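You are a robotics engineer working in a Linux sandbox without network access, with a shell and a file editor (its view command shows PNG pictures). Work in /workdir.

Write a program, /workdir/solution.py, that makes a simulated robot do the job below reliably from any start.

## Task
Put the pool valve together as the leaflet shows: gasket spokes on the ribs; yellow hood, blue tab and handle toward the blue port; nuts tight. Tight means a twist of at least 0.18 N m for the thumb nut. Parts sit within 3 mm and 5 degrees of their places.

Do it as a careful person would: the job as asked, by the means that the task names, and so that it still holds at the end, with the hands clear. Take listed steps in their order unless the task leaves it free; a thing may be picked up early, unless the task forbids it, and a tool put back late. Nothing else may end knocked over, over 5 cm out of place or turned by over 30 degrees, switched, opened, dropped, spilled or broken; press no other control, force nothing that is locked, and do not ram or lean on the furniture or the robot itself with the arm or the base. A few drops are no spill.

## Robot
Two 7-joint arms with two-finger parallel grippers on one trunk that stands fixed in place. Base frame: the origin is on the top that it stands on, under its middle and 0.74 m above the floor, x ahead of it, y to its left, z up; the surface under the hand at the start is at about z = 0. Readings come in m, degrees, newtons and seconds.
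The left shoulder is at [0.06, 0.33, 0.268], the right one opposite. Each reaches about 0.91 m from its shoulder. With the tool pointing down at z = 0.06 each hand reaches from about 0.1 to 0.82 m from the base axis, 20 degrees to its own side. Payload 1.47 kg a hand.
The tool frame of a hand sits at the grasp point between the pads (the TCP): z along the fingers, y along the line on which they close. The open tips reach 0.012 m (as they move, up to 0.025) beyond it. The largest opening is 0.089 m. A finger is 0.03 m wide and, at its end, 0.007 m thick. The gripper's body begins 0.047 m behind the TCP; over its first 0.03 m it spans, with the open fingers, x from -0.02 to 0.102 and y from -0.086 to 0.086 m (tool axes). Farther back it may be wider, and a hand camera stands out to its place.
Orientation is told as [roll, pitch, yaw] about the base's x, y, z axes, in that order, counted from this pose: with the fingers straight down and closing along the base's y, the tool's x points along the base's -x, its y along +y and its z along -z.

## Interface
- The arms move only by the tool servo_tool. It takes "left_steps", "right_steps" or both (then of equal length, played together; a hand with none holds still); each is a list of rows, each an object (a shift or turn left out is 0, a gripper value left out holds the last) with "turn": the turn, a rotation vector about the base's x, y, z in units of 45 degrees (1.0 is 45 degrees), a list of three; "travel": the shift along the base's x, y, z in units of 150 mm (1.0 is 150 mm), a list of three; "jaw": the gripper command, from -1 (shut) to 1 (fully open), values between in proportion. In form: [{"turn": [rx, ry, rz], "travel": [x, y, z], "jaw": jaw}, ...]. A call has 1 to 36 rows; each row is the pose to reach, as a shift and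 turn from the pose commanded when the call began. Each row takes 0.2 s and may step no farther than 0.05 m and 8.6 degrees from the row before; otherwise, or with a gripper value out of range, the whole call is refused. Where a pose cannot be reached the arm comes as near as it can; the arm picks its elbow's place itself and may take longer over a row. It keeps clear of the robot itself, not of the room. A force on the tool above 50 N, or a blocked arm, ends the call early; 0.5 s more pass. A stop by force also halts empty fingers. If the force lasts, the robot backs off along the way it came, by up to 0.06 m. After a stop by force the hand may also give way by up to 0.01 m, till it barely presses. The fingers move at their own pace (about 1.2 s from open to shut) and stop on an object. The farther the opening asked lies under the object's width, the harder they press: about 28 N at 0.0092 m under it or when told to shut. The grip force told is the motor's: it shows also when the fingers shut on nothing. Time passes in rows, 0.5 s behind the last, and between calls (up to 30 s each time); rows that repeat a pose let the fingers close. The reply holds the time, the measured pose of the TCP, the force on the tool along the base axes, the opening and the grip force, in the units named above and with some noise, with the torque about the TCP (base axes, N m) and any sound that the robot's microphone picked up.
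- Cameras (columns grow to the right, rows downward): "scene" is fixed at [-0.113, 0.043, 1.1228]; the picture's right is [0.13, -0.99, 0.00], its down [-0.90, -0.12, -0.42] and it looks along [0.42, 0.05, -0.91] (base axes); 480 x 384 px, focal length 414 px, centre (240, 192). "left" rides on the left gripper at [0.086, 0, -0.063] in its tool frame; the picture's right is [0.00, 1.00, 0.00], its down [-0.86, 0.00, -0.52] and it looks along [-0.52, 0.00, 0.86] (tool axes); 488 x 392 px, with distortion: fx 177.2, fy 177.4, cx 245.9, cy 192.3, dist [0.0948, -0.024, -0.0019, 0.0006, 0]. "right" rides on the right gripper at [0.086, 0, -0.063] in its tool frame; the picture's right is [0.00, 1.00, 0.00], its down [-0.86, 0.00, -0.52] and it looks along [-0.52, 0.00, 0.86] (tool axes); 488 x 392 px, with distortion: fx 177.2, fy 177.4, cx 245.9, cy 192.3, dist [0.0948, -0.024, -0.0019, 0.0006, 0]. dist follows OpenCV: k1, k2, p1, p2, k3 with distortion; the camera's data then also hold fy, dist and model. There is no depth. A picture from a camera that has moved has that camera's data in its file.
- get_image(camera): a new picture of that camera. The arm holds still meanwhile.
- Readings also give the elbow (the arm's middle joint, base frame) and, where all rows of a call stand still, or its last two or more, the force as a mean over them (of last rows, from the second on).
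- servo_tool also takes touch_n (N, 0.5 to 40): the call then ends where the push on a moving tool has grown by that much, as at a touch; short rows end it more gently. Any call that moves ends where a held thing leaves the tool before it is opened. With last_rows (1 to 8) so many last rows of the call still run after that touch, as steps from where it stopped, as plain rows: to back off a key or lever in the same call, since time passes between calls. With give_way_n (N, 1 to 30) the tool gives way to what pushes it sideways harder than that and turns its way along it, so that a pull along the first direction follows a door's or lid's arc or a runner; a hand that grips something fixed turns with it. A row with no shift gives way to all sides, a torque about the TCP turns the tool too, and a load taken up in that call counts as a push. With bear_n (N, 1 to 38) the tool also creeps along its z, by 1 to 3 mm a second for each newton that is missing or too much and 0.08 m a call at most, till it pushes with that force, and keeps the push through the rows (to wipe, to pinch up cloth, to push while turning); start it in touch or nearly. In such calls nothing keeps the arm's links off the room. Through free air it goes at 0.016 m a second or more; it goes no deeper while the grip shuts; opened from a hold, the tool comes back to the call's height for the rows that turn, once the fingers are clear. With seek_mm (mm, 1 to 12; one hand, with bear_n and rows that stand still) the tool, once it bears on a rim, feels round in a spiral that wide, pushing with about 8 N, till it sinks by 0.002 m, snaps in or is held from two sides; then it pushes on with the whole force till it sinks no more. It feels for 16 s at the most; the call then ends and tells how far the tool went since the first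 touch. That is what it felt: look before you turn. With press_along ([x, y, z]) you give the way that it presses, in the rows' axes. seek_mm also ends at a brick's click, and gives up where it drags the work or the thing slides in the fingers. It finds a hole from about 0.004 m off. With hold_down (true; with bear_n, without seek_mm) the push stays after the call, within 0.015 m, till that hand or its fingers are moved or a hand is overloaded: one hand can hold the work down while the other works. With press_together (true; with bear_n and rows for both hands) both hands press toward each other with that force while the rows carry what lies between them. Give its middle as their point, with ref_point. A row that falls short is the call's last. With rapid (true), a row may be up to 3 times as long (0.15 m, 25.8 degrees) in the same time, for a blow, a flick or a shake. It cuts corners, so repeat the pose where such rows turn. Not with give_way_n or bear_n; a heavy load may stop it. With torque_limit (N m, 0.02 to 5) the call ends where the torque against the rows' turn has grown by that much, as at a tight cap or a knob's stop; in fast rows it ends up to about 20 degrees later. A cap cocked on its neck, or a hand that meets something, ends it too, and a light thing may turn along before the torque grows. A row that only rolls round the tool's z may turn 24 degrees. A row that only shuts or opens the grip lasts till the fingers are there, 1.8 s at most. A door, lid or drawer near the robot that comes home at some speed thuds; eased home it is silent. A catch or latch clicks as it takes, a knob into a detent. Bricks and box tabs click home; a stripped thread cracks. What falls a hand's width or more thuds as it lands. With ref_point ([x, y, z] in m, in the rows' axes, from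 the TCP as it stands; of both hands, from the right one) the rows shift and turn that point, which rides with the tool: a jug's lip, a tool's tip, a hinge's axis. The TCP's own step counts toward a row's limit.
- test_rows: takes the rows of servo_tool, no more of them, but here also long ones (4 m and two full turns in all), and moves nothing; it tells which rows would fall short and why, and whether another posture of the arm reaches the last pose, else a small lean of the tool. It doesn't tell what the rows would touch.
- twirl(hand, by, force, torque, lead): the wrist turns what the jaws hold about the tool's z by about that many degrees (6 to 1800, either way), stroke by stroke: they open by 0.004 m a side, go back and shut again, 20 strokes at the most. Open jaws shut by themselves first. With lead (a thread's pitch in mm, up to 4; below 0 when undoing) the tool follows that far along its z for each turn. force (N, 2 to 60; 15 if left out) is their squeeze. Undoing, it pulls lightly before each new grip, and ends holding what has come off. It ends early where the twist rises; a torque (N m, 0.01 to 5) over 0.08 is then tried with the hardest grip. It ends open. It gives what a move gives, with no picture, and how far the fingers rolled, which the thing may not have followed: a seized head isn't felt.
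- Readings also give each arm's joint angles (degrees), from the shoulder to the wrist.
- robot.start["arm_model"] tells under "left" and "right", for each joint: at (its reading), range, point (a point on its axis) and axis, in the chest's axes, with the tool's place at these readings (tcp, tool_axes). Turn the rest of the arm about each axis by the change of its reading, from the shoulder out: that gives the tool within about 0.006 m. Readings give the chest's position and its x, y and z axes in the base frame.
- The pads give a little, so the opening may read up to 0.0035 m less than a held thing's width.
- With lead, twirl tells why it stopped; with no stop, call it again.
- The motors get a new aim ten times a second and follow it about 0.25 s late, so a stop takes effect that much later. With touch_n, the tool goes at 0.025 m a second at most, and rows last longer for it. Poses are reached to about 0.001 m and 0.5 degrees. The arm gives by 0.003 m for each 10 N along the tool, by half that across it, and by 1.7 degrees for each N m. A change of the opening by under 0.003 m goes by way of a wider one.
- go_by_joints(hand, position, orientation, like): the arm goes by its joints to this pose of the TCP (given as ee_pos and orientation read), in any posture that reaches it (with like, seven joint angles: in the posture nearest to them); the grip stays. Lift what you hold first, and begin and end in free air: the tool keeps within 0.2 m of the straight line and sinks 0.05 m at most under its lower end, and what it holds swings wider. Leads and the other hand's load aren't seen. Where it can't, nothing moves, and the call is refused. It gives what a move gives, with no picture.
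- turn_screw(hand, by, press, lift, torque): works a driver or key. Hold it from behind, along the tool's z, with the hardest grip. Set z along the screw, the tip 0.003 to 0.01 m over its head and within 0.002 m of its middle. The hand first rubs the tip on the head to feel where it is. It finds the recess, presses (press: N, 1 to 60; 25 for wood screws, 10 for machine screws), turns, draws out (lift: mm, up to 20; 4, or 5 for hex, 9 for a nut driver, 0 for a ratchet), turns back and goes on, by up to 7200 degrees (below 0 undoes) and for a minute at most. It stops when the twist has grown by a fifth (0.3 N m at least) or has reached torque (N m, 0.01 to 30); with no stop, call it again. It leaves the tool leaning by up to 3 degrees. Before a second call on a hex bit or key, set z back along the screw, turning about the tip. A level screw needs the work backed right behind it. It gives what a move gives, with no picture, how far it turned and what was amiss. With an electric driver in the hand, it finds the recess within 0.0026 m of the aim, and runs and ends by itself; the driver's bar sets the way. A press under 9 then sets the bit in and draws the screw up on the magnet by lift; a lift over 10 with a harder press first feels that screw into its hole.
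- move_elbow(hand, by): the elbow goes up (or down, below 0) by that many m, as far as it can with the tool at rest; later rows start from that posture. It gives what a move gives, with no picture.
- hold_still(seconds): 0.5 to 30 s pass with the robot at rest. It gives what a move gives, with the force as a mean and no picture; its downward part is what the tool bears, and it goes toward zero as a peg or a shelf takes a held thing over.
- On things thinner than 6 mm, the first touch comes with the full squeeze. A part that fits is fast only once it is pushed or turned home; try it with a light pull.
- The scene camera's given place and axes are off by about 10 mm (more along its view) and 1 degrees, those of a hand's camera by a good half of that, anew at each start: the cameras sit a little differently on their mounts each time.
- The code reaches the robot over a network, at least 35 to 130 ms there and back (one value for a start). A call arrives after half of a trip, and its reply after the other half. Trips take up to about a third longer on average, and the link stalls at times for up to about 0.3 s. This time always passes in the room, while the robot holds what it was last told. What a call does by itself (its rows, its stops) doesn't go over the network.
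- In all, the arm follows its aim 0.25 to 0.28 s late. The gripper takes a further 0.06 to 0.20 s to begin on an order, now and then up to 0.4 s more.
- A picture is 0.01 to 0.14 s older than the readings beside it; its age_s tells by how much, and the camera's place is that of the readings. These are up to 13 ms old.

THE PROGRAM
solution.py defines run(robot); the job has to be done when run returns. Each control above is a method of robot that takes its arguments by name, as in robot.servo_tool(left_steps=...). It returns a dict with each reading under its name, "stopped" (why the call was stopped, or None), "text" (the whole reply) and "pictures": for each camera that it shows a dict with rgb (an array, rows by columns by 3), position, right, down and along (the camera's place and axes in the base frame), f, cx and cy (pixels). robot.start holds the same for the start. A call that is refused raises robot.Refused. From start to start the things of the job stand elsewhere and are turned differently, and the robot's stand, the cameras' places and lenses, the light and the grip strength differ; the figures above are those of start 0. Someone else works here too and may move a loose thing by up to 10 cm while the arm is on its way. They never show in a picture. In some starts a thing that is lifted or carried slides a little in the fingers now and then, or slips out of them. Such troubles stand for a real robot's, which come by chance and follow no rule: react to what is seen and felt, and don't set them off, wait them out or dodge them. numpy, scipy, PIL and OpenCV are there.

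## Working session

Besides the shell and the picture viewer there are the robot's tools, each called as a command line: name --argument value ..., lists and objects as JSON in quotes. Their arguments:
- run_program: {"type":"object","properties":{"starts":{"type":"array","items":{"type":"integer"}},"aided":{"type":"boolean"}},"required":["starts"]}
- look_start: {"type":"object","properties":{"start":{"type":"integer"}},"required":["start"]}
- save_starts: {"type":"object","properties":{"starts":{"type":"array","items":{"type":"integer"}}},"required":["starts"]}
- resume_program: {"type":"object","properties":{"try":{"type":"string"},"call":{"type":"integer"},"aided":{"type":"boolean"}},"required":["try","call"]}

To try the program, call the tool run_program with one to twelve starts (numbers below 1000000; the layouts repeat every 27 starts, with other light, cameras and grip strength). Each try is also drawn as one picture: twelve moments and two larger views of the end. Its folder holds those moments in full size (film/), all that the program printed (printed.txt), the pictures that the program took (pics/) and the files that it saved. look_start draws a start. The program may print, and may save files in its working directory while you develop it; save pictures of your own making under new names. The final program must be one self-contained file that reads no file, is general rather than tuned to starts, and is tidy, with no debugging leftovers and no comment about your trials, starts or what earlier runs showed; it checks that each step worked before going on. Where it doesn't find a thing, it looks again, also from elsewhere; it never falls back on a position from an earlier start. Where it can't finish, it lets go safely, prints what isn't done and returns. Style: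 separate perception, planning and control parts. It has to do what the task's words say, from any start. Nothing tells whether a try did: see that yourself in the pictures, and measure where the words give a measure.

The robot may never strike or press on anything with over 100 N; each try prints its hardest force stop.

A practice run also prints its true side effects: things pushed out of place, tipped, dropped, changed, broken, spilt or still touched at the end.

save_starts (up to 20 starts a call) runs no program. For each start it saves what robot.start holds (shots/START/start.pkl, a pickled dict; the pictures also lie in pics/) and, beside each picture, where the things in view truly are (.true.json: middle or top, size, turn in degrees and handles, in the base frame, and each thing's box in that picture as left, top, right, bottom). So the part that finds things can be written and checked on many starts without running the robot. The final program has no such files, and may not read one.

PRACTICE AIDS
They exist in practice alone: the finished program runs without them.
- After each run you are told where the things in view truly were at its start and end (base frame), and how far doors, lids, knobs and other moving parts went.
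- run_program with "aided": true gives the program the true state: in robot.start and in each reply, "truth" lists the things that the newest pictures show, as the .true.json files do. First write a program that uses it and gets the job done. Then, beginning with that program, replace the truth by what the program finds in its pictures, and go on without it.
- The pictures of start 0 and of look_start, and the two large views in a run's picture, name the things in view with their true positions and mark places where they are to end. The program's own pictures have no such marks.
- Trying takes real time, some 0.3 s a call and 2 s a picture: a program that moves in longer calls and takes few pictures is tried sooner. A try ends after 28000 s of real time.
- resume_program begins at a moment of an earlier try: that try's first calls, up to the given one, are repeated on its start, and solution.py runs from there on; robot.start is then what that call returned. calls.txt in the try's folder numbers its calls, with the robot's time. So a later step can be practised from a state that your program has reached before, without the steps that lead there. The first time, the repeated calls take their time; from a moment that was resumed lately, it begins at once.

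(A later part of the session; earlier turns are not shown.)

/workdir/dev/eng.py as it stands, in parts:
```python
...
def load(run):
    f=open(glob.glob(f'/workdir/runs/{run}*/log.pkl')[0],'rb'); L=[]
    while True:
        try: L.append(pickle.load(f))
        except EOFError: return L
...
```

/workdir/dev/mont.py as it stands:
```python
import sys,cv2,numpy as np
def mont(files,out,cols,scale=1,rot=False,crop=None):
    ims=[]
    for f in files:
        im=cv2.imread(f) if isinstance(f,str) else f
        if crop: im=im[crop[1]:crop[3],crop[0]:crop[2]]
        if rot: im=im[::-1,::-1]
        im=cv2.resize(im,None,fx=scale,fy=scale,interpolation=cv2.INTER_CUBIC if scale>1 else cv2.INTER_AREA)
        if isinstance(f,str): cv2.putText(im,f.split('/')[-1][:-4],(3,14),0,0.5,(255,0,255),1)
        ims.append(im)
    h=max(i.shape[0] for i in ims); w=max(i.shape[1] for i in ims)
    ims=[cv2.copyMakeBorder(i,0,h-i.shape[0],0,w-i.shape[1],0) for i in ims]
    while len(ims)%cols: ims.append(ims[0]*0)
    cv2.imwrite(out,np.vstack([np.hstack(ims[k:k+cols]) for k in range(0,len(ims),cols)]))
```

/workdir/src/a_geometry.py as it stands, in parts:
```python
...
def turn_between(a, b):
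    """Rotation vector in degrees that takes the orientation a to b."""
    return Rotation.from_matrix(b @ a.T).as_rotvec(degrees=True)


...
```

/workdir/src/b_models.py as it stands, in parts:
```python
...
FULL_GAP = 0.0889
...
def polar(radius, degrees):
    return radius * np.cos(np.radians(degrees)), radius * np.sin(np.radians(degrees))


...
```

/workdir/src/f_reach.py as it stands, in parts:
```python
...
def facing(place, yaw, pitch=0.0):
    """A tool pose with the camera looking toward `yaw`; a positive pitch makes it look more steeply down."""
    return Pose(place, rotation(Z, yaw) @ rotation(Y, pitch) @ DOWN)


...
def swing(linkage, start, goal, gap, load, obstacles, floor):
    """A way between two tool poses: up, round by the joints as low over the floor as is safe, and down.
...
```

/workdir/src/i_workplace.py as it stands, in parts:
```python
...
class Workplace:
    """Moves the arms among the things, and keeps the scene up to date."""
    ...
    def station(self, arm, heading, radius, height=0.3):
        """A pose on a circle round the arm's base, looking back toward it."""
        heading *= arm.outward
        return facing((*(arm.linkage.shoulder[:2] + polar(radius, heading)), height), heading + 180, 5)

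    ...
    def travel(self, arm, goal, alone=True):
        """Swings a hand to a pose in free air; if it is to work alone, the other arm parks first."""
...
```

```bash
cd /workdir; cat src/d_search.py; cat dev/devtail.py dev/build.py dev/show.sh; cat dev/eng.py; ls; ls tries 2>/dev/null | tail -30
```

```text
# ======================================================================================
# Perception: finding things by their colours
# ======================================================================================

PROBES = np.array([polar(np.sqrt((i + 0.5) / 500), 137.508 * i) for i in range(500)])
NO_SHIFT = np.zeros((1, 3))
ON_TABLE = stiffness((15, 15, 4, 5, 5, 25))
SETTLED = stiffness((8, 8, 0.7, 1, 1, 12))
MAP_STEP = 0.004
THOROUGH = (5, 3.5, 2.5, 2, 1.5, 1, 0.8)
CONFUSED_WITH = {"steel": ("white", "grey", "black", "steel"), "white": ("white", "grey")}


def shade(kind, height):
    """The colour that tells a thing from its ground; up on the black cover only the pin's shine does."""
    return kind.colour if kind.name != "pin" else "shiny" if height > 0.085 else "chrome"


def square(centre, half):
    return np.array([np.subtract(centre[:2], half), np.add(centre[:2], 1.001 * half)])


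def table_map(views, colour, box, height, screens, wary=False):
    """How much each place at this height shows the colour in the views, and the places."""
    grid = table_grid(box, MAP_STEP, height)
    coarse = grid[1::3, 1::3]
    points = coarse.reshape(-1, 3)
    total, weights = np.zeros(grid.shape[:2]), np.full(grid.shape[:2], 1e-3)
    for view in views:
        seen = view.sees(points, screens, wary) / np.linalg.norm(points - view.eye.p, axis=1) ** 3
        weight = cv2.erode(cv2.resize(seen.reshape(coarse.shape[:2]), grid.shape[1::-1],
                                      interpolation=cv2.INTER_NEAREST), np.ones((3, 3)))
        total, weights = total + weight * sample(view.likeness(colour), view.project(grid)), weights + weight
    return total / weights, grid


def distance_map(marked):
    return (cv2.distanceTransform(1 - marked.astype(np.uint8), cv2.DIST_L2, 3) * MAP_STEP).astype(np.float32)


class Table:
    """The outline of the table top, the wooden rests that stand on it, and where it is bare."""

    def __init__(self, views, screens):
        shown, grid = table_map(views, "table", WORK_AREA, 0.0, screens)
        patches = cv2.connectedComponents(cv2.erode((shown > 0.6).astype(np.uint8), np.ones((3, 3))))[1]
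        sizes = np.bincount(patches.ravel())
        top = grid[(patches > 0) & (sizes[patches] > 500)][:, :2]
        self.sides, self.span = ConvexHull(top).equations, (top[:, 1].min(), top[:, 1].max())
        wood = cv2.morphologyEx((table_map(views, "wood", WORK_AREA, 0.012, screens)[0] > 0.45).astype(np.uint8),
                                cv2.MORPH_OPEN, np.ones((2, 2)))
        self.rest_distances = distance_map(wood)
        self.clutter_distances = distance_map(wood | (cv2.medianBlur(shown.astype(np.float32), 5) < 0.6))

    def inside(self, points):
        """How far within the table's edge the points lie."""
        return -(points[..., :2] @ self.sides[:, :2].T + self.sides[:, 2]).max(-1)

    def from_rests(self, points):
        return sample(self.rest_distances, (points[..., 1::-1] - WORK_AREA[0, ::-1]) / MAP_STEP)

    def from_clutter(self, points):
        return sample(self.clutter_distances, (points[..., 1::-1] - WORK_AREA[0, ::-1]) / MAP_STEP)


class Finder:
    """Looks for things in some views, among the (shape, pose) screens that are known already."""

    def __init__(self, views, screens, table):
        self.views, self.screens, self.table = views, screens, table

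    def nearest(self, shape, place, count):
        """A finder with only the views that show most of a place, from nearest."""
        points = place + 0.7 * shape.radius * np.c_[PROBES[::25], np.zeros(20)] + (0, 0, 0.01)
        merits = [view.sees(points, self.screens).mean() ** 2 / np.linalg.norm(view.eye.p - place) for view in self.views]
        return Finder([self.views[i] for i in np.argsort(merits)[::-1][:count]], self.screens, self.table)

    def blobs(self, kind, box, floor):
        """Places where the kind's colour stands out in a patch of about its size, plainest first."""
        size = min(kind.shape.radius, 0.12) / MAP_STEP
        height = floor + min(kind.resting_poses[0](kind.shape.middle)[2], 0.03 if kind.shape.radius > 0.03 else 0.01)
        screens = [(shape, at) for shape, at in self.screens if kind.colour != "white" or shape not in (GASKET, COVER)]
        shown, grid = table_map(self.views, shade(kind, height), box, height, screens, wary=not floor)
        shown *= self.table.inside(grid) > 0.03
        relief = cv2.GaussianBlur(shown, (0, 0), 0.4 * size) - 0.9 * cv2.GaussianBlur(shown, (0, 0), 1.0 * size)
        peaks = np.argwhere((relief == maximum_filter(relief, int(size) + 1)) & (relief > 0.03))
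        return [grid[tuple(at)] * (1, 1, 0) for at in sorted(peaks, key=lambda at: -relief[tuple(at)])]

    def colour_match(self, kind, pose, view, shifts):
        """Per shift of a thing how well its area agrees with its colour's, and how much of it is in sight."""
        shape, eye, centre = kind.shape, view.eye.p, pose(kind.shape.middle)
        across = unit(np.cross(centre - eye, (0.31, 0.53, 0.19)))
        probes = centre + 1.25 * shape.radius * PROBES @ [across, unit(np.cross(centre - eye, across))]
        rays = probes - eye
        reach, solid = shape.cast(pose.inv(eye), rays @ pose.R)
        ground = eye + eye[2] / np.maximum(-rays[:, 2:], 1e-3) * rays
        points = np.where(solid[:, None] < 0, ground, eye + np.minimum(reach, 9)[:, None] * rays)
        seen = view.sees(points, self.screens) & ((self.table.inside(ground) > 0) | (solid >= 0) & (not shape.small))
        colours = np.array([s.colour for s in shape.solids] + ["none"])[solid]
        own = colours == kind.colour
        pixels, moves = view.project(probes), view.project(centre + shifts) - view.project(centre)

        def shown(group):
            likeness = view.likeness(shade(kind, centre[2]))
            return sample(likeness, pixels[seen & group] + moves[:, None]).sum(1), (seen & group).sum()

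        (inside, area), (outside, around) = shown(own), shown(solid < 0)
        match = inside / (area + 0.5 * outside + 1) * (1 - outside / (around + 10))
        return match, area / max(own.sum(), 1)

    def mark_match(self, kind, pose, shifts=NO_SHIFT):
        """Per shift how much of a thing's mark shows its colour; a mark that no view shows counts a quarter."""
        corners = next(solid.corners for solid in kind.shape.solids if solid.colour == kind.mark)
        found, count = 0.25, 1.0
        for view in self.views:
            eye = pose.inv(view.eye.p)
            rays = (2 * corners + corners.mean(0)) / 3 - eye
            reach, solid = kind.shape.cast(eye, rays)
            on_mark = np.array([s.colour == kind.mark for s in kind.shape.solids] + [False])[solid]
            points = pose(eye + reach[on_mark, None] * rays[on_mark])
            points = points[view.sees(points, self.screens)]
            found = found + 8 * sample(view.likeness(kind.mark), view.project(points + shifts[:, None])).sum(1) / len(rays)
            count += 8 * len(points) / len(rays)
        return found / count

    def agreement(self, kind, pose, shifts=NO_SHIFT):
        """The colour match over all views; what none of them shows well counts for little."""
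        matches, shares = zip(*[self.colour_match(kind, pose, view, shifts) for view in self.views])
        match = np.square(shares) @ matches / max(np.square(shares).sum(), 0.25)
        return match * (0.5 + 0.5 * ramp(self.mark_match(kind, pose, shifts), 0, 0.7)) if kind.mark else match

    def best_shift(self, kind, pose, reach):
        shifts = table_grid(square((0, 0), reach), reach / 4).reshape(-1, 3)
        match = self.agreement(kind, pose, shifts)
        return match.max(), pose.shifted(shifts[match.argmax()])

    def sight(self, kind, pose, firmness=ON_TABLE, spreads=(2.5, 1.5, 0.8)):
        """Fits a thing near a pose; gives a rating, 0 to about 1, of whether it is truly there, and the pose."""
        pose, support = fit(kind.shape, pose, self.views, firmness, self.screens, spreads)
        return self.agreement(kind, pose)[0] * np.sqrt(0.2 + 1.6 * support), pose

    def plausibility(self, kind, pose, floor):
        """From 0 to 1: a thing has room, a small one rests on something, and no look-alike lies behind it."""
        inner = pose(kind.shape.inner)
        if any((shape.distance(at.inv(inner)) < -1.5 * MM).mean() > 0.08 for shape, at in self.screens):
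            return 0.0
        factor = 1.0
        lowest = pose(kind.shape.corners)[:, 2].min() - floor
        if kind.shape.small:
            afloat = min(abs(lowest - support) for support in ([0] if floor else kind.supports))
            factor = (1 - 0.3 * ramp(afloat, 2 * MM, 6 * MM)) * ramp(lowest, -0.015, -0.004)
        if kind.name in ("nut", "spring"):
            factor *= 1 if pose.tilt < 30 else 0.85 if pose.tilt < 70 else 0.95
        alike = [(shape, at) for shape, at in self.screens if shape.solids[0].colour in CONFUSED_WITH.get(kind.colour, ())]
        if alike and not floor:
            behind = [view.eye.p + (inner - view.eye.p) * view.eye.p[2] / (view.eye.p[2] - inner[:, 2:]) for view in self.views]
            clear = max(view.sees(points, alike, wary=True).mean() for view, points in zip(self.views, behind))
            factor *= 0.45 + 0.55 * ramp(clear, 0.1, 0.6)
        return factor

    def floor_under(self, place, below):
        """The height of what a small thing at this place would rest on, if that is lower than `below`."""
        eye, rays = place * (1, 1, 0) + 3 * Z, np.c_[0.012 * PROBES[::20], np.full(25, -3.0)]
        tops = np.array([3 * (1 - shape.cast(at.inv(eye), rays @ at.R)[0]) for shape, at in self.screens if not shape.small])
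        return np.max(tops, where=tops < below, initial=0.0)

    def guesses(self, kind, place, floor, reach):
        """For each way of resting about a place the few (pose, floor) that cover the thing's colour best."""
        floors = {floor}
        if kind.shape.small:
            floors = {self.floor_under(place, floor + RESTS_TOP)} | (floors if floor < RESTS_TOP else set())
        tried = sorted(((*self.best_shift(kind, pose.shifted(place + floor * Z), reach), floor)
                        for floor in floors for pose in kind.resting_poses), key=lambda guess: -guess[0])
        stances = {}
        for match, pose, floor in tried:
            stance = np.r_[pose.R[:, 2], pose.p[2] / 0.03, pose.R[:, 0] * (kind.period == 360 and not kind.mark) / 5]
            alike = stances.setdefault((round(pose.tilt), floor), [])
            if match > max(0.15, 0.7 * tried[0][0]) and len(alike) < 4 and not any(np.allclose(stance, s, atol=0.1) for s in alike):
                alike.append(stance)
                yield pose, floor

    def examine(self, kind, place, floor=0.0):
        """The best sighting of a thing that rests about a place, at this height or on something low there."""
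        shape, best = kind.shape, (0.0, Pose(place), floor)
        reach, near = min(0.45 * shape.radius, 0.1), self.nearest(shape, place, 3)
        for pose, floor in self.nearest(shape, place, 1).guesses(kind, place, floor, reach):
            turns = (0,) if shape.small else np.array([0, -1, 1]) * kind.yaw_step / 3
            _, pose = max((near.best_shift(kind, pose.turned(rotation(Z, turn), pose(shape.middle)), reach / 3)
                           for turn in turns), key=lambda guess: guess[0])
            if kind.mark:
                pose = max((pose @ upright(0, 0, 0, turn) for turn in range(0, 360, 10)),
                           key=lambda turned: self.mark_match(kind, turned).max())
            rating, pose = near.sight(kind, pose, SETTLED if shape.small else ON_TABLE)
            best = max(best, (rating * near.plausibility(kind, pose, floor), pose, floor), key=lambda sighting: sighting[0])
        rating, pose, floor = best
        if rating and shape.small:
            askew_rating, askew = near.sight(kind, pose)
            askew_rating *= 0.9 * near.plausibility(kind, askew, floor)
            return max((rating, pose), (askew_rating, askew), key=lambda sighting: sighting[0])
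        return rating, pose

    def follow(self, kind, pose):
        """The best sighting of a thing last seen at a pose, which may have been misjudged or moved."""
        place = pose(kind.shape.middle) * (1, 1, 0)
        floor = max(0.0, pose(kind.shape.corners)[:, 2].min() - 0.002)
        rating, pose = self.sight(kind, self.best_shift(kind, pose, 0.008)[1], spreads=THOROUGH)
        rating *= self.plausibility(kind, pose, self.floor_under(place, floor + 0.008))
        sightings = [(rating * (0.88 if kind.shape.small else 1), pose)]
        if kind.shape.small or kind.name == "handle" or rating < kind.sure + 0.15:
            sightings.append(self.examine(kind, place, self.floor_under(place, floor + 0.008) * (floor > RESTS_TOP)))
        if max(rating for rating, _ in sightings) < kind.sure:
            sightings += self.search(kind, square(place, 0.13))
        return max(sightings, key=lambda sighting: sighting[0])

    def search(self, kind, box=WORK_AREA, count=1, floor=0.0):
        """(rating, pose) of the likeliest things of a kind that rest within a box, best first."""
        sightings = []
        for place in self.blobs(kind, box, floor)[:count + 5]:
            if sum(rating > kind.sure for rating, _ in sightings) < count:
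                sightings.append(self.examine(kind, place, floor))
        distinct = []
        for rating, pose in sorted(sightings, key=lambda sighting: -sighting[0]):
            middle = pose(kind.shape.middle)
            if all(np.linalg.norm(middle - other(kind.shape.middle)) > kind.shape.radius for _, other in distinct):
                distinct.append((rating, pose))
        return distinct


# ---- development only ----
import pickle, time, traceback
_CLOCK = [0.0]; _STEP = [0.0]
def _ps(a):
    if isinstance(a, Pose): return '(%.1f %.1f %.1f y%.1f t%.1f)' % (*(a.p * 1e3), a.yaw, a.tilt)
    if isinstance(a, (float, np.floating)): return '%.4g' % a
    if isinstance(a, np.ndarray): return np.array2string(a, precision=4 if np.abs(a).max(initial=0) < 1 else 2, suppress_small=True, max_line_width=300)
    return str(a)
_TRUTH = []
def note(*a):
    extra = ''
    poses = [x for x in a if isinstance(x, Pose)]
    if len(a) > 1 and isinstance(a[1], str) and a[1] in KINDS and poses:
        mid = poses[0](KINDS[a[1]].shape.middle)
        c = [t for t in _TRUTH if t['name'].split()[-1] == a[1]]
        if c:
            t = min(c, key=lambda t: np.linalg.norm(t['centre'] - mid))
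            extra = '| err %s true y%.0f t%.0f' % (np.round((mid - t['centre']) * 1e3, 1), t['yaw'], t['tilt'])
    print('%6.1f' % _CLOCK[0], *[_ps(x) for x in a], extra, file=_NOTES, flush=True)
_NOTES = open('notes.txt', 'w')
class _Recorder:
    def __init__(s, robot):
        s._r = robot; s.start = robot.start; s.Refused = robot.Refused; s._f = open('log.pkl', 'wb'); s._n = 0
        _CLOCK[0] = _STEP[0] = robot.start['clock']
        pickle.dump(('start', {}, dict(robot.start)), s._f)
    def __getattr__(s, name):
        def call(**kw):
            s._n += 1
            if _CLOCK[0] - _STEP[0] > globals().get('CAP', 330): raise SystemError('step too long')
            try: r = getattr(s._r, name)(**kw)
            except s.Refused as e:
                pickle.dump((name, kw, 'REFUSED ' + str(e)), s._f); s._f.flush(); note('REFUSED', s._n, name, e); raise
            pickle.dump((name, kw, dict(r)), s._f); s._f.flush()
            _CLOCK[0] = r.get('clock', _CLOCK[0])
            if name == 'get_image':
                note('  picture', s._n, kw['camera'])
                t = r.get('truth') or []
                _TRUTH[:] = t.get('things', []) if isinstance(t, dict) else t
            elif r.get('stopped') or 'sound' in r.get('text', ''): note('   call', s._n, name, r.get('stopped'), [l for l in r['text'].split('\n') if 'sound' in l])
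            return r
        return call
_run = run
def run(robot):
    t = time.time(); c = time.process_time()
    try: _run(_Recorder(robot))
    except Exception: print(traceback.format_exc()[-120:]); traceback.print_exc(file=_NOTES)
    note('END real', time.time() - t, 'cpu', time.process_time() - c); print('END clock %.0f real %.0f' % (_CLOCK[0], time.time() - t))
def _save_state(F, name):
    sc = F.scene
    pickle.dump(dict(things=[(t.kind.name, t.pose.p, t.pose.R, t.placed) for t in sc.things], table=dict(vars(sc.table)),
                     cams=[(a.camera.mount.p, a.camera.mount.R, a.camera.table_tint) for a in F.place.arms],
                     model=F.robot.start['arm_model']), open(name, 'wb'))
def _load_state(F, name):
    S = pickle.load(open(name, 'rb')); sc = F.scene
    for n, p, R, placed in S['things']:
        t = Thing(KINDS[n], Pose(p, R)); t.placed = placed; sc.things.append(t)
    sc.table = Table.__new__(Table); vars(sc.table).update(S['table']); vars(sc.table).setdefault('clutter_distances', sc.table.rest_distances)
    for a, (p, R, tint) in zip(F.place.arms, S['cams']): a.camera.mount, a.camera.table_tint = Pose(p, R), tint
_advance = Fitter.advance
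def _advance_saving(F, seat):
    if globals().get('RESUME') and not getattr(F, '_resumed', False):
        F._resumed = True
        for s in F.seats:
            near = [t for t in F.scene.all(s.kind.name) if t.placed and np.linalg.norm(t.pose.p - s.pose.p) < 0.01]
            if near: s.part = near[0]
        seat.turns = 0; return
    index = F.seats.index(seat)
    if index >= globals().get('STOP_AT', 99): raise SystemError('stop')
    if seat.turns == 1: _save_state(F, 'state_%d.pkl' % F.robot._n); note('STEP', index, seat.kind.name, 'after call', F.robot._n); F._since = _CLOCK[0]
    _STEP[0] = getattr(F, '_since', 0) or F.robot.start['clock']
    _advance(F, seat)
Fitter.advance = _advance_saving
if globals().get('SKIP_SCREW'):
    _tighten = Fitter.tighten
    def _no_tighten(F, nut, seat):
        seat.skip = F.seats.index(seat) != 5 + int(abs(F.robot.start['left_ee_pos'][0]) * 1e4 + 0.5) % 4
        return min(F.arms, key=lambda a: np.linalg.norm(a.tool.p - seat.pose.p)) if seat.skip else _tighten(F, nut, seat)
    Fitter.tighten = _no_tighten
    _inspect = Workplace.inspect
    Workplace.inspect = lambda W, arm, thing, seat: getattr(seat, 'skip', False) or _inspect(W, arm, thing, seat)
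if globals().get('RESUME'):
    _init = Fitter.__init__
    def _init2(F, robot):
        robot.start = dict(robot.start); robot.start.setdefault('arm_model', pickle.load(open(RESUME, 'rb'))['model'])
        robot._n = int(RESUME.split('_')[-1][:-4])
        _init(F, robot); _load_state(F, RESUME)
    Fitter.__init__ = _init2; Workplace.survey = lambda s: None
import glob,sys,re
src=''.join(open(f).read()+'\n' for f in sorted(glob.glob('/workdir/src/[a-z]_*.py')))
if 'final' in sys.argv:
    import ast
    lines=src.split('\n'); drop=set()
    for n in ast.walk(ast.parse(src)):
        if isinstance(n,ast.Expr) and isinstance(n.value,ast.Call) and getattr(n.value.func,'id','')=='note': drop|=set(range(n.lineno-1,n.end_lineno))
    src='\n'.join(l for i,l in enumerate(lines) if i not in drop).rstrip()+'\n'
else:
    for extra in sys.argv[1:]:
        if extra.startswith('resume='):
            run,call=extra[7:].split(':'); src+='RESUME=%r\n'%glob.glob(f'/workdir/runs/{run}*/state_{call}.pkl')[0]
        elif extra=='noscrew': src+='SKIP_SCREW=True\n'
        elif extra.startswith('cap='): src+='CAP=%s\n'%extra[4:]
        elif extra.startswith('stop='): src+='STOP_AT=%s\n'%extra[5:]
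        else: src+=open(extra).read()
    src+=open('/workdir/dev/devtail.py').read()
compile(src,'solution.py','exec'); open('/workdir/solution.py','w').write(src); print(len(src.split('\n')),'lines')
#!/bin/bash
# show.sh RUN [from-pattern] : the notes, shortened
f=$(ls -d /workdir/runs/$1*/ | tail -1)notes.txt
sed -n "/${2:-STEP}/,\$p" $f | grep -v "picture\|stock\| call .*changed by as much" | sed -E 's/stopped in row [0-9]+ \([a-z]+ hand\): //; s/the force on the tool changed by as much as was asked/TOUCH/; s/; the commanded pose.*(got|one)//; s/ +/ /g; s/\[ /[/g; s/ None//' | grep -v "${3:-zzzz}" | cut -c1-${W:-230}
import glob,json,sys,time,pickle
sys.path.append('/workdir/dev')
for _f in sorted(glob.glob('/workdir/src/[a-z]_*.py')): exec(compile(open(_f).read(),_f,'exec'))
from mont import mont
np.set_printoptions(suppress=True,linewidth=200,precision=2)
def tp(r,s): return Pose(r[s+'_ee_pos'],Rotation.from_euler('xyz',r[s+'_orientation'],degrees=True).as_matrix()@np.diag([-1,1,-1]))
def ps(p): return '(%.1f %.1f %.1f y%.1f t%.1f)'%(*(p.p*1e3),p.yaw,p.tilt)
def overlay(v,items,scale=5,pad=12,box=None,gamma=0.8,rot=True,screens=(),dot=14):
    T=[Trace(s,p,v,screens,2) for s,p in items]; px=np.vstack([t.pixels for t in T]+[np.zeros((0,2))])
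    if box is None:
        if not len(px): return np.zeros((50,50,3),np.uint8)
        box=[*np.maximum(px.min(0)-pad,0).astype(int),*np.minimum(px.max(0)+pad,v.size).astype(int)]
    im=(255*(v.image[box[1]:box[3],box[0]:box[2],::-1]/255)**gamma).astype(np.uint8)
    if scale>50: scale=scale/max(im.shape)
    im=cv2.resize(im,None,fx=scale,fy=scale,interpolation=cv2.INTER_CUBIC)
    for p in px:
        q=((p-box[:2]+0.5)*scale-0.5); cv2.circle(im,tuple((q*16).astype(int)),dot,(0,255,0),-1,cv2.LINE_AA,4)
    return im[::-1,::-1].copy() if rot else im
FULL=[0,0,488,392]
NAMES={'spoked gasket':'gasket','valve rotor':'rotor','thrust washer':'washer','valve spring':'spring','valve cover':'cover','thumb nut':'nut','valve handle':'handle','handle pin':'pin','leaflet':'leaflet'}
def truth(n):
    T={}
    for f in glob.glob(f'/workdir/shots/{n}/pics/*.true.json'):
        for t in json.load(open(f))['things']: T[t['name'],tuple(t['centre'])]=t
    return list(T.values())
def note(*a):
    def f(a):
        if isinstance(a,Pose): return ps(a)
        if isinstance(a,(float,np.floating)): return '%.4g'%a
        if isinstance(a,np.ndarray): return np.array2string(a,precision=4 if np.abs(a).max(initial=0)<1 else 2,suppress_small=True,max_line_width=300)
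        return str(a)
    if LOUD[0]: print(*[f(x) for x in a],flush=True)
LOUD=[True]
def load(run):
    f=open(glob.glob(f'/workdir/runs/{run}*/log.pkl')[0],'rb'); L=[]
    while True:
        try: L.append(pickle.load(f))
        except EOFError: return L
def all_truth(n):
    T={}
    for m in (n%27,n%27+27):
        for t in truth(m): T.setdefault((t['name'],tuple(np.round(t['centre'],2))),t)
    return list(T.values())
def compare(scene,n):
    T=all_truth(n); out=[]
    for th in scene.things:
        c=[t for t in T if NAMES.get(t['name'])==th.kind.name]
        if c:
            t=min(c,key=lambda t:np.linalg.norm(t['centre']-th.middle)); out.append('%s %.0f/%.0f'%(th.kind.name[:4],1e3*np.linalg.norm(t['centre']-th.middle),th.pose.tilt-t['tilt']))
    return ' '.join(out)+' MISSING '+str(scene.missing())
def state(run,call):
    """A Fitter with the saved state, its arms as after that call, and the log."""
    L=load(run); S=pickle.load(open(glob.glob(f'/workdir/runs/{run}*/state_{call}.pkl')[0],'rb'))
    class R: start=dict(L[0][2],arm_model=S['model'])
    F=Fitter(R); sc=F.scene
    for n,p,Rm,placed in S['things']:
        t=Thing(KINDS[n],Pose(p,Rm)); t.placed=placed; sc.things.append(t)
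    sc.table=Table.__new__(Table); vars(sc.table).update(S['table'])
    for a,(p,Rm,tint) in zip(F.place.arms,S['cams']): a.camera.mount,a.camera.table_tint=Pose(p,Rm),tint
    return F,L
def view_at(F,L,n,first=0):
    nm,kw,r=L[n-first]; a=F.place.arms[kw['camera']=='right']; a.read(L[n-first-1][2])
    v=View(r['pictures'][a.side],a.camera,a.tool,a.gap); v.truth=r.get('truth'); return v
dev
pics
runs
shots
solution.py
src
start0
```

```bash
cd /workdir; ls runs; cat > dev/t30.py <<'EOF'
import sys; sys.path.append('/workdir/dev')
from eng import *
import collections,os
for d in sorted(glob.glob('/workdir/runs/*')):
    n=os.path.basename(d)
    try: L=load(n)
    except Exception as e: continue
    c=collections.Counter()
    for i,e in enumerate(L):
        try: nm,kw,r=e
        except Exception: continue
        t=r if isinstance(r,str) else r.get('text','')
        for l in t.split('\n'):
            if 'short' in l or 'meet' in l or 'REFUSED' in l:
                c[re.sub(r'[-\d.]+','#',l)[:260]]+=1
        if nm=='test_rows': print(n,i,kw,r)
    if c: print(n,c)
EOF
OPENBLAS_NUM_THREADS=1 python3 dev/t30.py; cat dev/t28.py; python3 -c "
import pickle
s=pickle.load(open('shots/0/start.pkl','rb')); print(s['arm_model']); print(s.keys())"
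```

```text
003_start0
004_start0
005_start16
006_start12
007_start22
008_start10
008_start11
008_start18
008_start5
009_start0
010_start0
011_start0
012_start0
013_start0
014_start0
015_start0
016_start0
017_start0
018_start0
019_start1
019_start2
019_start3
019_start6
020_start10
020_start11
020_start15
020_start17
020_start4
020_start5
008_start11 Counter({'left hand out of reach, approached as far as the arm can: row # (row #: the arm is stretched; short by # m and # degrees)': 1})
014_start0 Counter({'right hand out of reach, approached as far as the arm can: row # (row #: the arm is stretched; short by # m and # degrees)': 1})
019_start1 Counter({'REFUSED it found no way there; nothing moved': 1})
019_start6 Counter({'REFUSED it found no way there; nothing moved': 1})
020_start17 Counter({'right hand out of reach, approached as far as the arm can: row # (row #: the arm would meet the other arm; short by # m and # degrees)': 30})
020_start5 Counter({'left hand out of reach, approached as far as the arm can: row # (row #: the arm would meet the other arm; short by # m and # degrees)': 61})
from eng import *
def segd(a,b,c,d):
    t=np.linspace(0,1,41)[:,None]; return np.linalg.norm((a+t*(b-a))[:,None]-(c+t*(d-c)),axis=2).min()
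for run,i in (('020_start5',222),('020_start5',224),('020_start17',224)):
    L=load(run)
    class R: start=L[0][2]
    S={}
    for s in ('left','right'):
        a=Arm(R,s); a.read(L[i][2]); p,Rm,pts,ax=a.linkage.forward(a.joints[None]); pts=pts[0]
        S[s]={'base':(pts[0]*(1,1,0),pts[0]),'upper':(pts[1],pts[3]),'fore':(pts[3],pts[5]),'wrist':(pts[5],pts[6]),'hand':(pts[6],p[0]),'cam':((a.tool@CAMERA).p,a.tool((0,0,-0.1)))}
        if i==222: print(s,np.round(pts,3).tolist(),p)
    print(run,sorted((round(segd(*u,*v),3),k,m) for k,u in S['left'].items() for m,v in S['right'].items())[:6])
import collections
C=collections.Counter()
for f in glob.glob('/workdir/runs/0*/log.pkl'):
    run=f.split('/')[-2]
    for n,kw,r in load(run):
        if isinstance(r,dict):
            for m in re.findall(r'\(row \d+: ([^;)]*)',r.get('text','')): C[run,m]+=1
print(C)
{'left': {'at': [9.27, 11.08, 21.28, 83.68, -4.0, 85.99, -149.55], 'range': [[-175.0, 175.0], [-116.0, 118.0], [-175.0, 175.0], [-3.0, 181.0], [-175.0, 175.0], [-95.0, 178.0], [-175.0, 175.0]], 'point': [[0.06, 0.33, 0.0], [0.06, 0.33, 0.0], [0.1155, 0.3209, 0.2876], [0.1599, 0.2944, 0.2782], [0.4617, 0.1231, 0.3314], [0.4617, 0.1231, 0.3314], [0.5272, 0.0845, 0.2344]], 'axis': [[0.0, 0.0, -1.0], [0.1611, 0.9869, 0.0], [-0.1896, 0.031, -0.9814], [0.5016, 0.8623, -0.0697], [-0.8598, 0.5058, 0.0698], [0.507, 0.8619, -0.0001], [0.0, 0.0002, 1.0]], 'slides': [False, False, False, False, False, False, False], 'tcp': [0.5272, 0.0845, 0.0846], 'tool_axes': [[-1.0, 0.0003, 0.0], [0.0003, 1.0, -0.0002], [0.0, -0.0002, -1.0]]}, 'right': {'at': [73.65, -42.77, -42.38, 127.04, -27.31, 87.59, -138.91], 'range': [[-175.0, 175.0], [-116.0, 118.0], [-175.0, 175.0], [-3.0, 181.0], [-175.0, 175.0], [-95.0, 178.0], [-175.0, 175.0]],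 'point': [[0.06, -0.33, 0.0], [0.06, -0.33, 0.0], [0.004, -0.5209, 0.2151], [0.046, -0.5036, 0.2415], [0.3295, -0.3036, 0.296], [0.3295, -0.3036, 0.296], [0.3868, -0.2537, 0.199]], 'axis': [[0.0, 0.0, 1.0], [-0.9596, 0.2815, 0.0], [-0.1911, -0.6516, 0.7341], [-0.5695, 0.6828, 0.4577], [0.7533, 0.6564, -0.0418], [-0.657, 0.7539, -0.0009], [0.0008, -0.0005, -1.0]], 'slides': [False, False, False, False, False, False, False], 'tcp': [0.3869, -0.2538, 0.0492], 'tool_axes': [[-1.0, 0.0004, -0.0008], [0.0004, 1.0, -0.0005], [0.0008, -0.0005, -1.0]]}}
dict_keys(['stopped', 'text', 'clock', 'left_ee_pos', 'left_orientation', 'left_contact_force', 'left_torque', 'left_finger_gap', 'left_gripper_force', 'left_joint angles', 'left_elbow', 'right_ee_pos', 'right_orientation', 'right_contact_force', 'right_torque', 'right_finger_gap', 'right_gripper_force', 'right_joint angles', 'right_elbow', 'chest position', 'chest axes', 'pictures', 'arm_model'])
```

```bash
cd /workdir; cat > dev/probe1.py <<'EOF'

def run(robot):
    W = Workplace(robot); out = []
    L, R = W.arms
    for arm in W.arms:
        W.travel(arm, W.station(arm, 45, 0.25), alone=False)
    rng = np.random.default_rng(0)
    def test(arm, poses):
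        o = arm.tool
        rows = [{"travel": ((p.p - o.p) / 0.15).tolist(), "turn": (turn_between(o.R, p.R) / 45).tolist()} for p in poses]
        try: r = robot.test_rows(**{arm.side + "_steps": rows})
        except robot.Refused as e: r = {'text': 'REFUSED ' + str(e)}
        return r
    # the other arm's base, the pole, the own base
    for k, (centre, n) in enumerate(((R.linkage.shoulder, 120), (np.array([-0.03, 0, 0]), 60), (L.linkage.shoulder, 100))):
        for i in range(n):
            a = rng.uniform(0, 100) if k == 0 else rng.uniform(-50, 50) if k == 1 else rng.uniform(-90, 110)
            yaw = rng.uniform(0, 360); z = rng.choice([0.02, 0.09, 0.2]); pitch = rng.choice([0, 0, -20, 20])
            far = facing((centre[0] + polar(0.33, a)[0], centre[1] + polar(0.33, a)[1], z), yaw, pitch)
            near = facing((centre[0] + polar(0.06, a)[0], centre[1] + polar(0.06, a)[1], z), yaw, pitch)
            if k == 2 or True:
                pl = swing(L.linkage, L.tool, far, FULL_GAP, np.zeros((0, 3)), [], -1)
                if pl is None: continue
                way = pl[0][2::4] + [far, near]
            r = test(L, way)
            if i < 2: print(r['text'], list(r.keys()))
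            out.append((k, [(p.p, p.R) for p in way], r['text']))
    pickle.dump((out, L.joints, R.joints, (L.tool.p, L.tool.R), (R.tool.p, R.tool.R), robot.start['arm_model']), open('probe.pkl', 'wb'))
EOF
python3 dev/build.py dev/probe1.py cap=5000
```

```text
2130 lines
```

run_program --starts '[0]' --aided true

```text
start 0: the program ran to its end; ended at 46 s after 269 calls; force stops 0; side effects: none; picture: runs/021_start0/film.png
truly, at the start (base frame, m): spoked gasket middle [0.263, 0.294, 0.016], turned -37.0 degrees; thrust washer middle [0.22, 0.024, 0.003], turned 65.0 degrees; valve spring middle [0.468, 0.414, 0.012], turned 89.0 degrees; valve cover middle [0.236, -0.152, 0.021], turned 110.0 degrees; valve handle middle [0.47, 0.216, 0.013], turned -53.0 degrees; handle pin middle [0.429, -0.166, 0.018], turned -118.0 degrees; thumb nut middle [0.409, -0.441, 0.009], turned -94.0 degrees; thumb nut middle [0.525, -0.242, 0.009], turned 28.0 degrees; thumb nut middle [0.442, -0.358, 0.009], turned 146.0 degrees; thumb nut middle [0.291, -0.344, 0.009], turned -170.0 degrees; leaflet middle [0.676, 0.046, 0.133], turned -86.0 degrees; pin holder middle [0.429, -0.166, 0.009], turned -118.0 degrees; handle rest middle [0.48, -0.074, 0.017], turned -90.0 degrees
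truly, at the end (base frame, m): spoked gasket middle [0.263, 0.294, 0.016], turned -37.0 degrees; valve rotor middle [0.213, 0.503, 0.052], turned 79.0 degrees; thrust washer middle [0.22, 0.024, 0.003], turned 65.0 degrees; valve spring middle [0.468, 0.414, 0.012], turned 89.0 degrees; valve cover middle [0.236, -0.152, 0.021], turned 110.0 degrees; valve handle middle [0.47, 0.216, 0.013], turned -53.0 degrees; handle pin middle [0.429, -0.166, 0.018], turned -118.0 degrees; thumb nut middle [0.409, -0.441, 0.009], turned -94.0 degrees; thumb nut middle [0.525, -0.242, 0.009], turned 28.0 degrees; thumb nut middle [0.442, -0.358, 0.009], turned 146.0 degrees; thumb nut middle [0.291, -0.344, 0.009], turned -170.0 degrees; rotor rest middle [0.301, 0.486, 0.011], turned -89.0 degrees; gasket rest middle [0.304, 0.317, 0.006], turned -112.0 degrees
left hand would fall short: row 8 (row 8: the arm would meet the other arm; short by 0.124 m and 0.0 degrees; no clear posture reaches the last pose from here) ['stopped', 'text', 'left hand would fall short', 'truth', 'pictures']
every row is in reach ['stopped', 'text', 'every row is in reach', 'truth', 'pictures']
left hand would fall short: row 6, 7, 8 (row 6: the arm would meet the robot's body; short by 0.03 m and 59.0 degrees; no clear posture reaches the last pose from here) ['stopped', 'text', 'left hand would fall short', 'truth', 'pictures']
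left hand would fall short: row 8 (row 8: joint 4 at its end (1 is at the shoulder); short by 0.169 m and 1.0 degrees; no clear posture reaches the last pose from here) ['stopped', 'text', 'left hand would fall short', 'truth', 'pictures']
left hand would fall short: row 8 (row 8: the arm would meet the robot's body; short by 0.069 m and 0.0 degrees; no clear posture reaches the last pose from here) ['stopped', 'text', 'left hand would fall short', 'truth', 'pictures']
END clock 12 real 397
```

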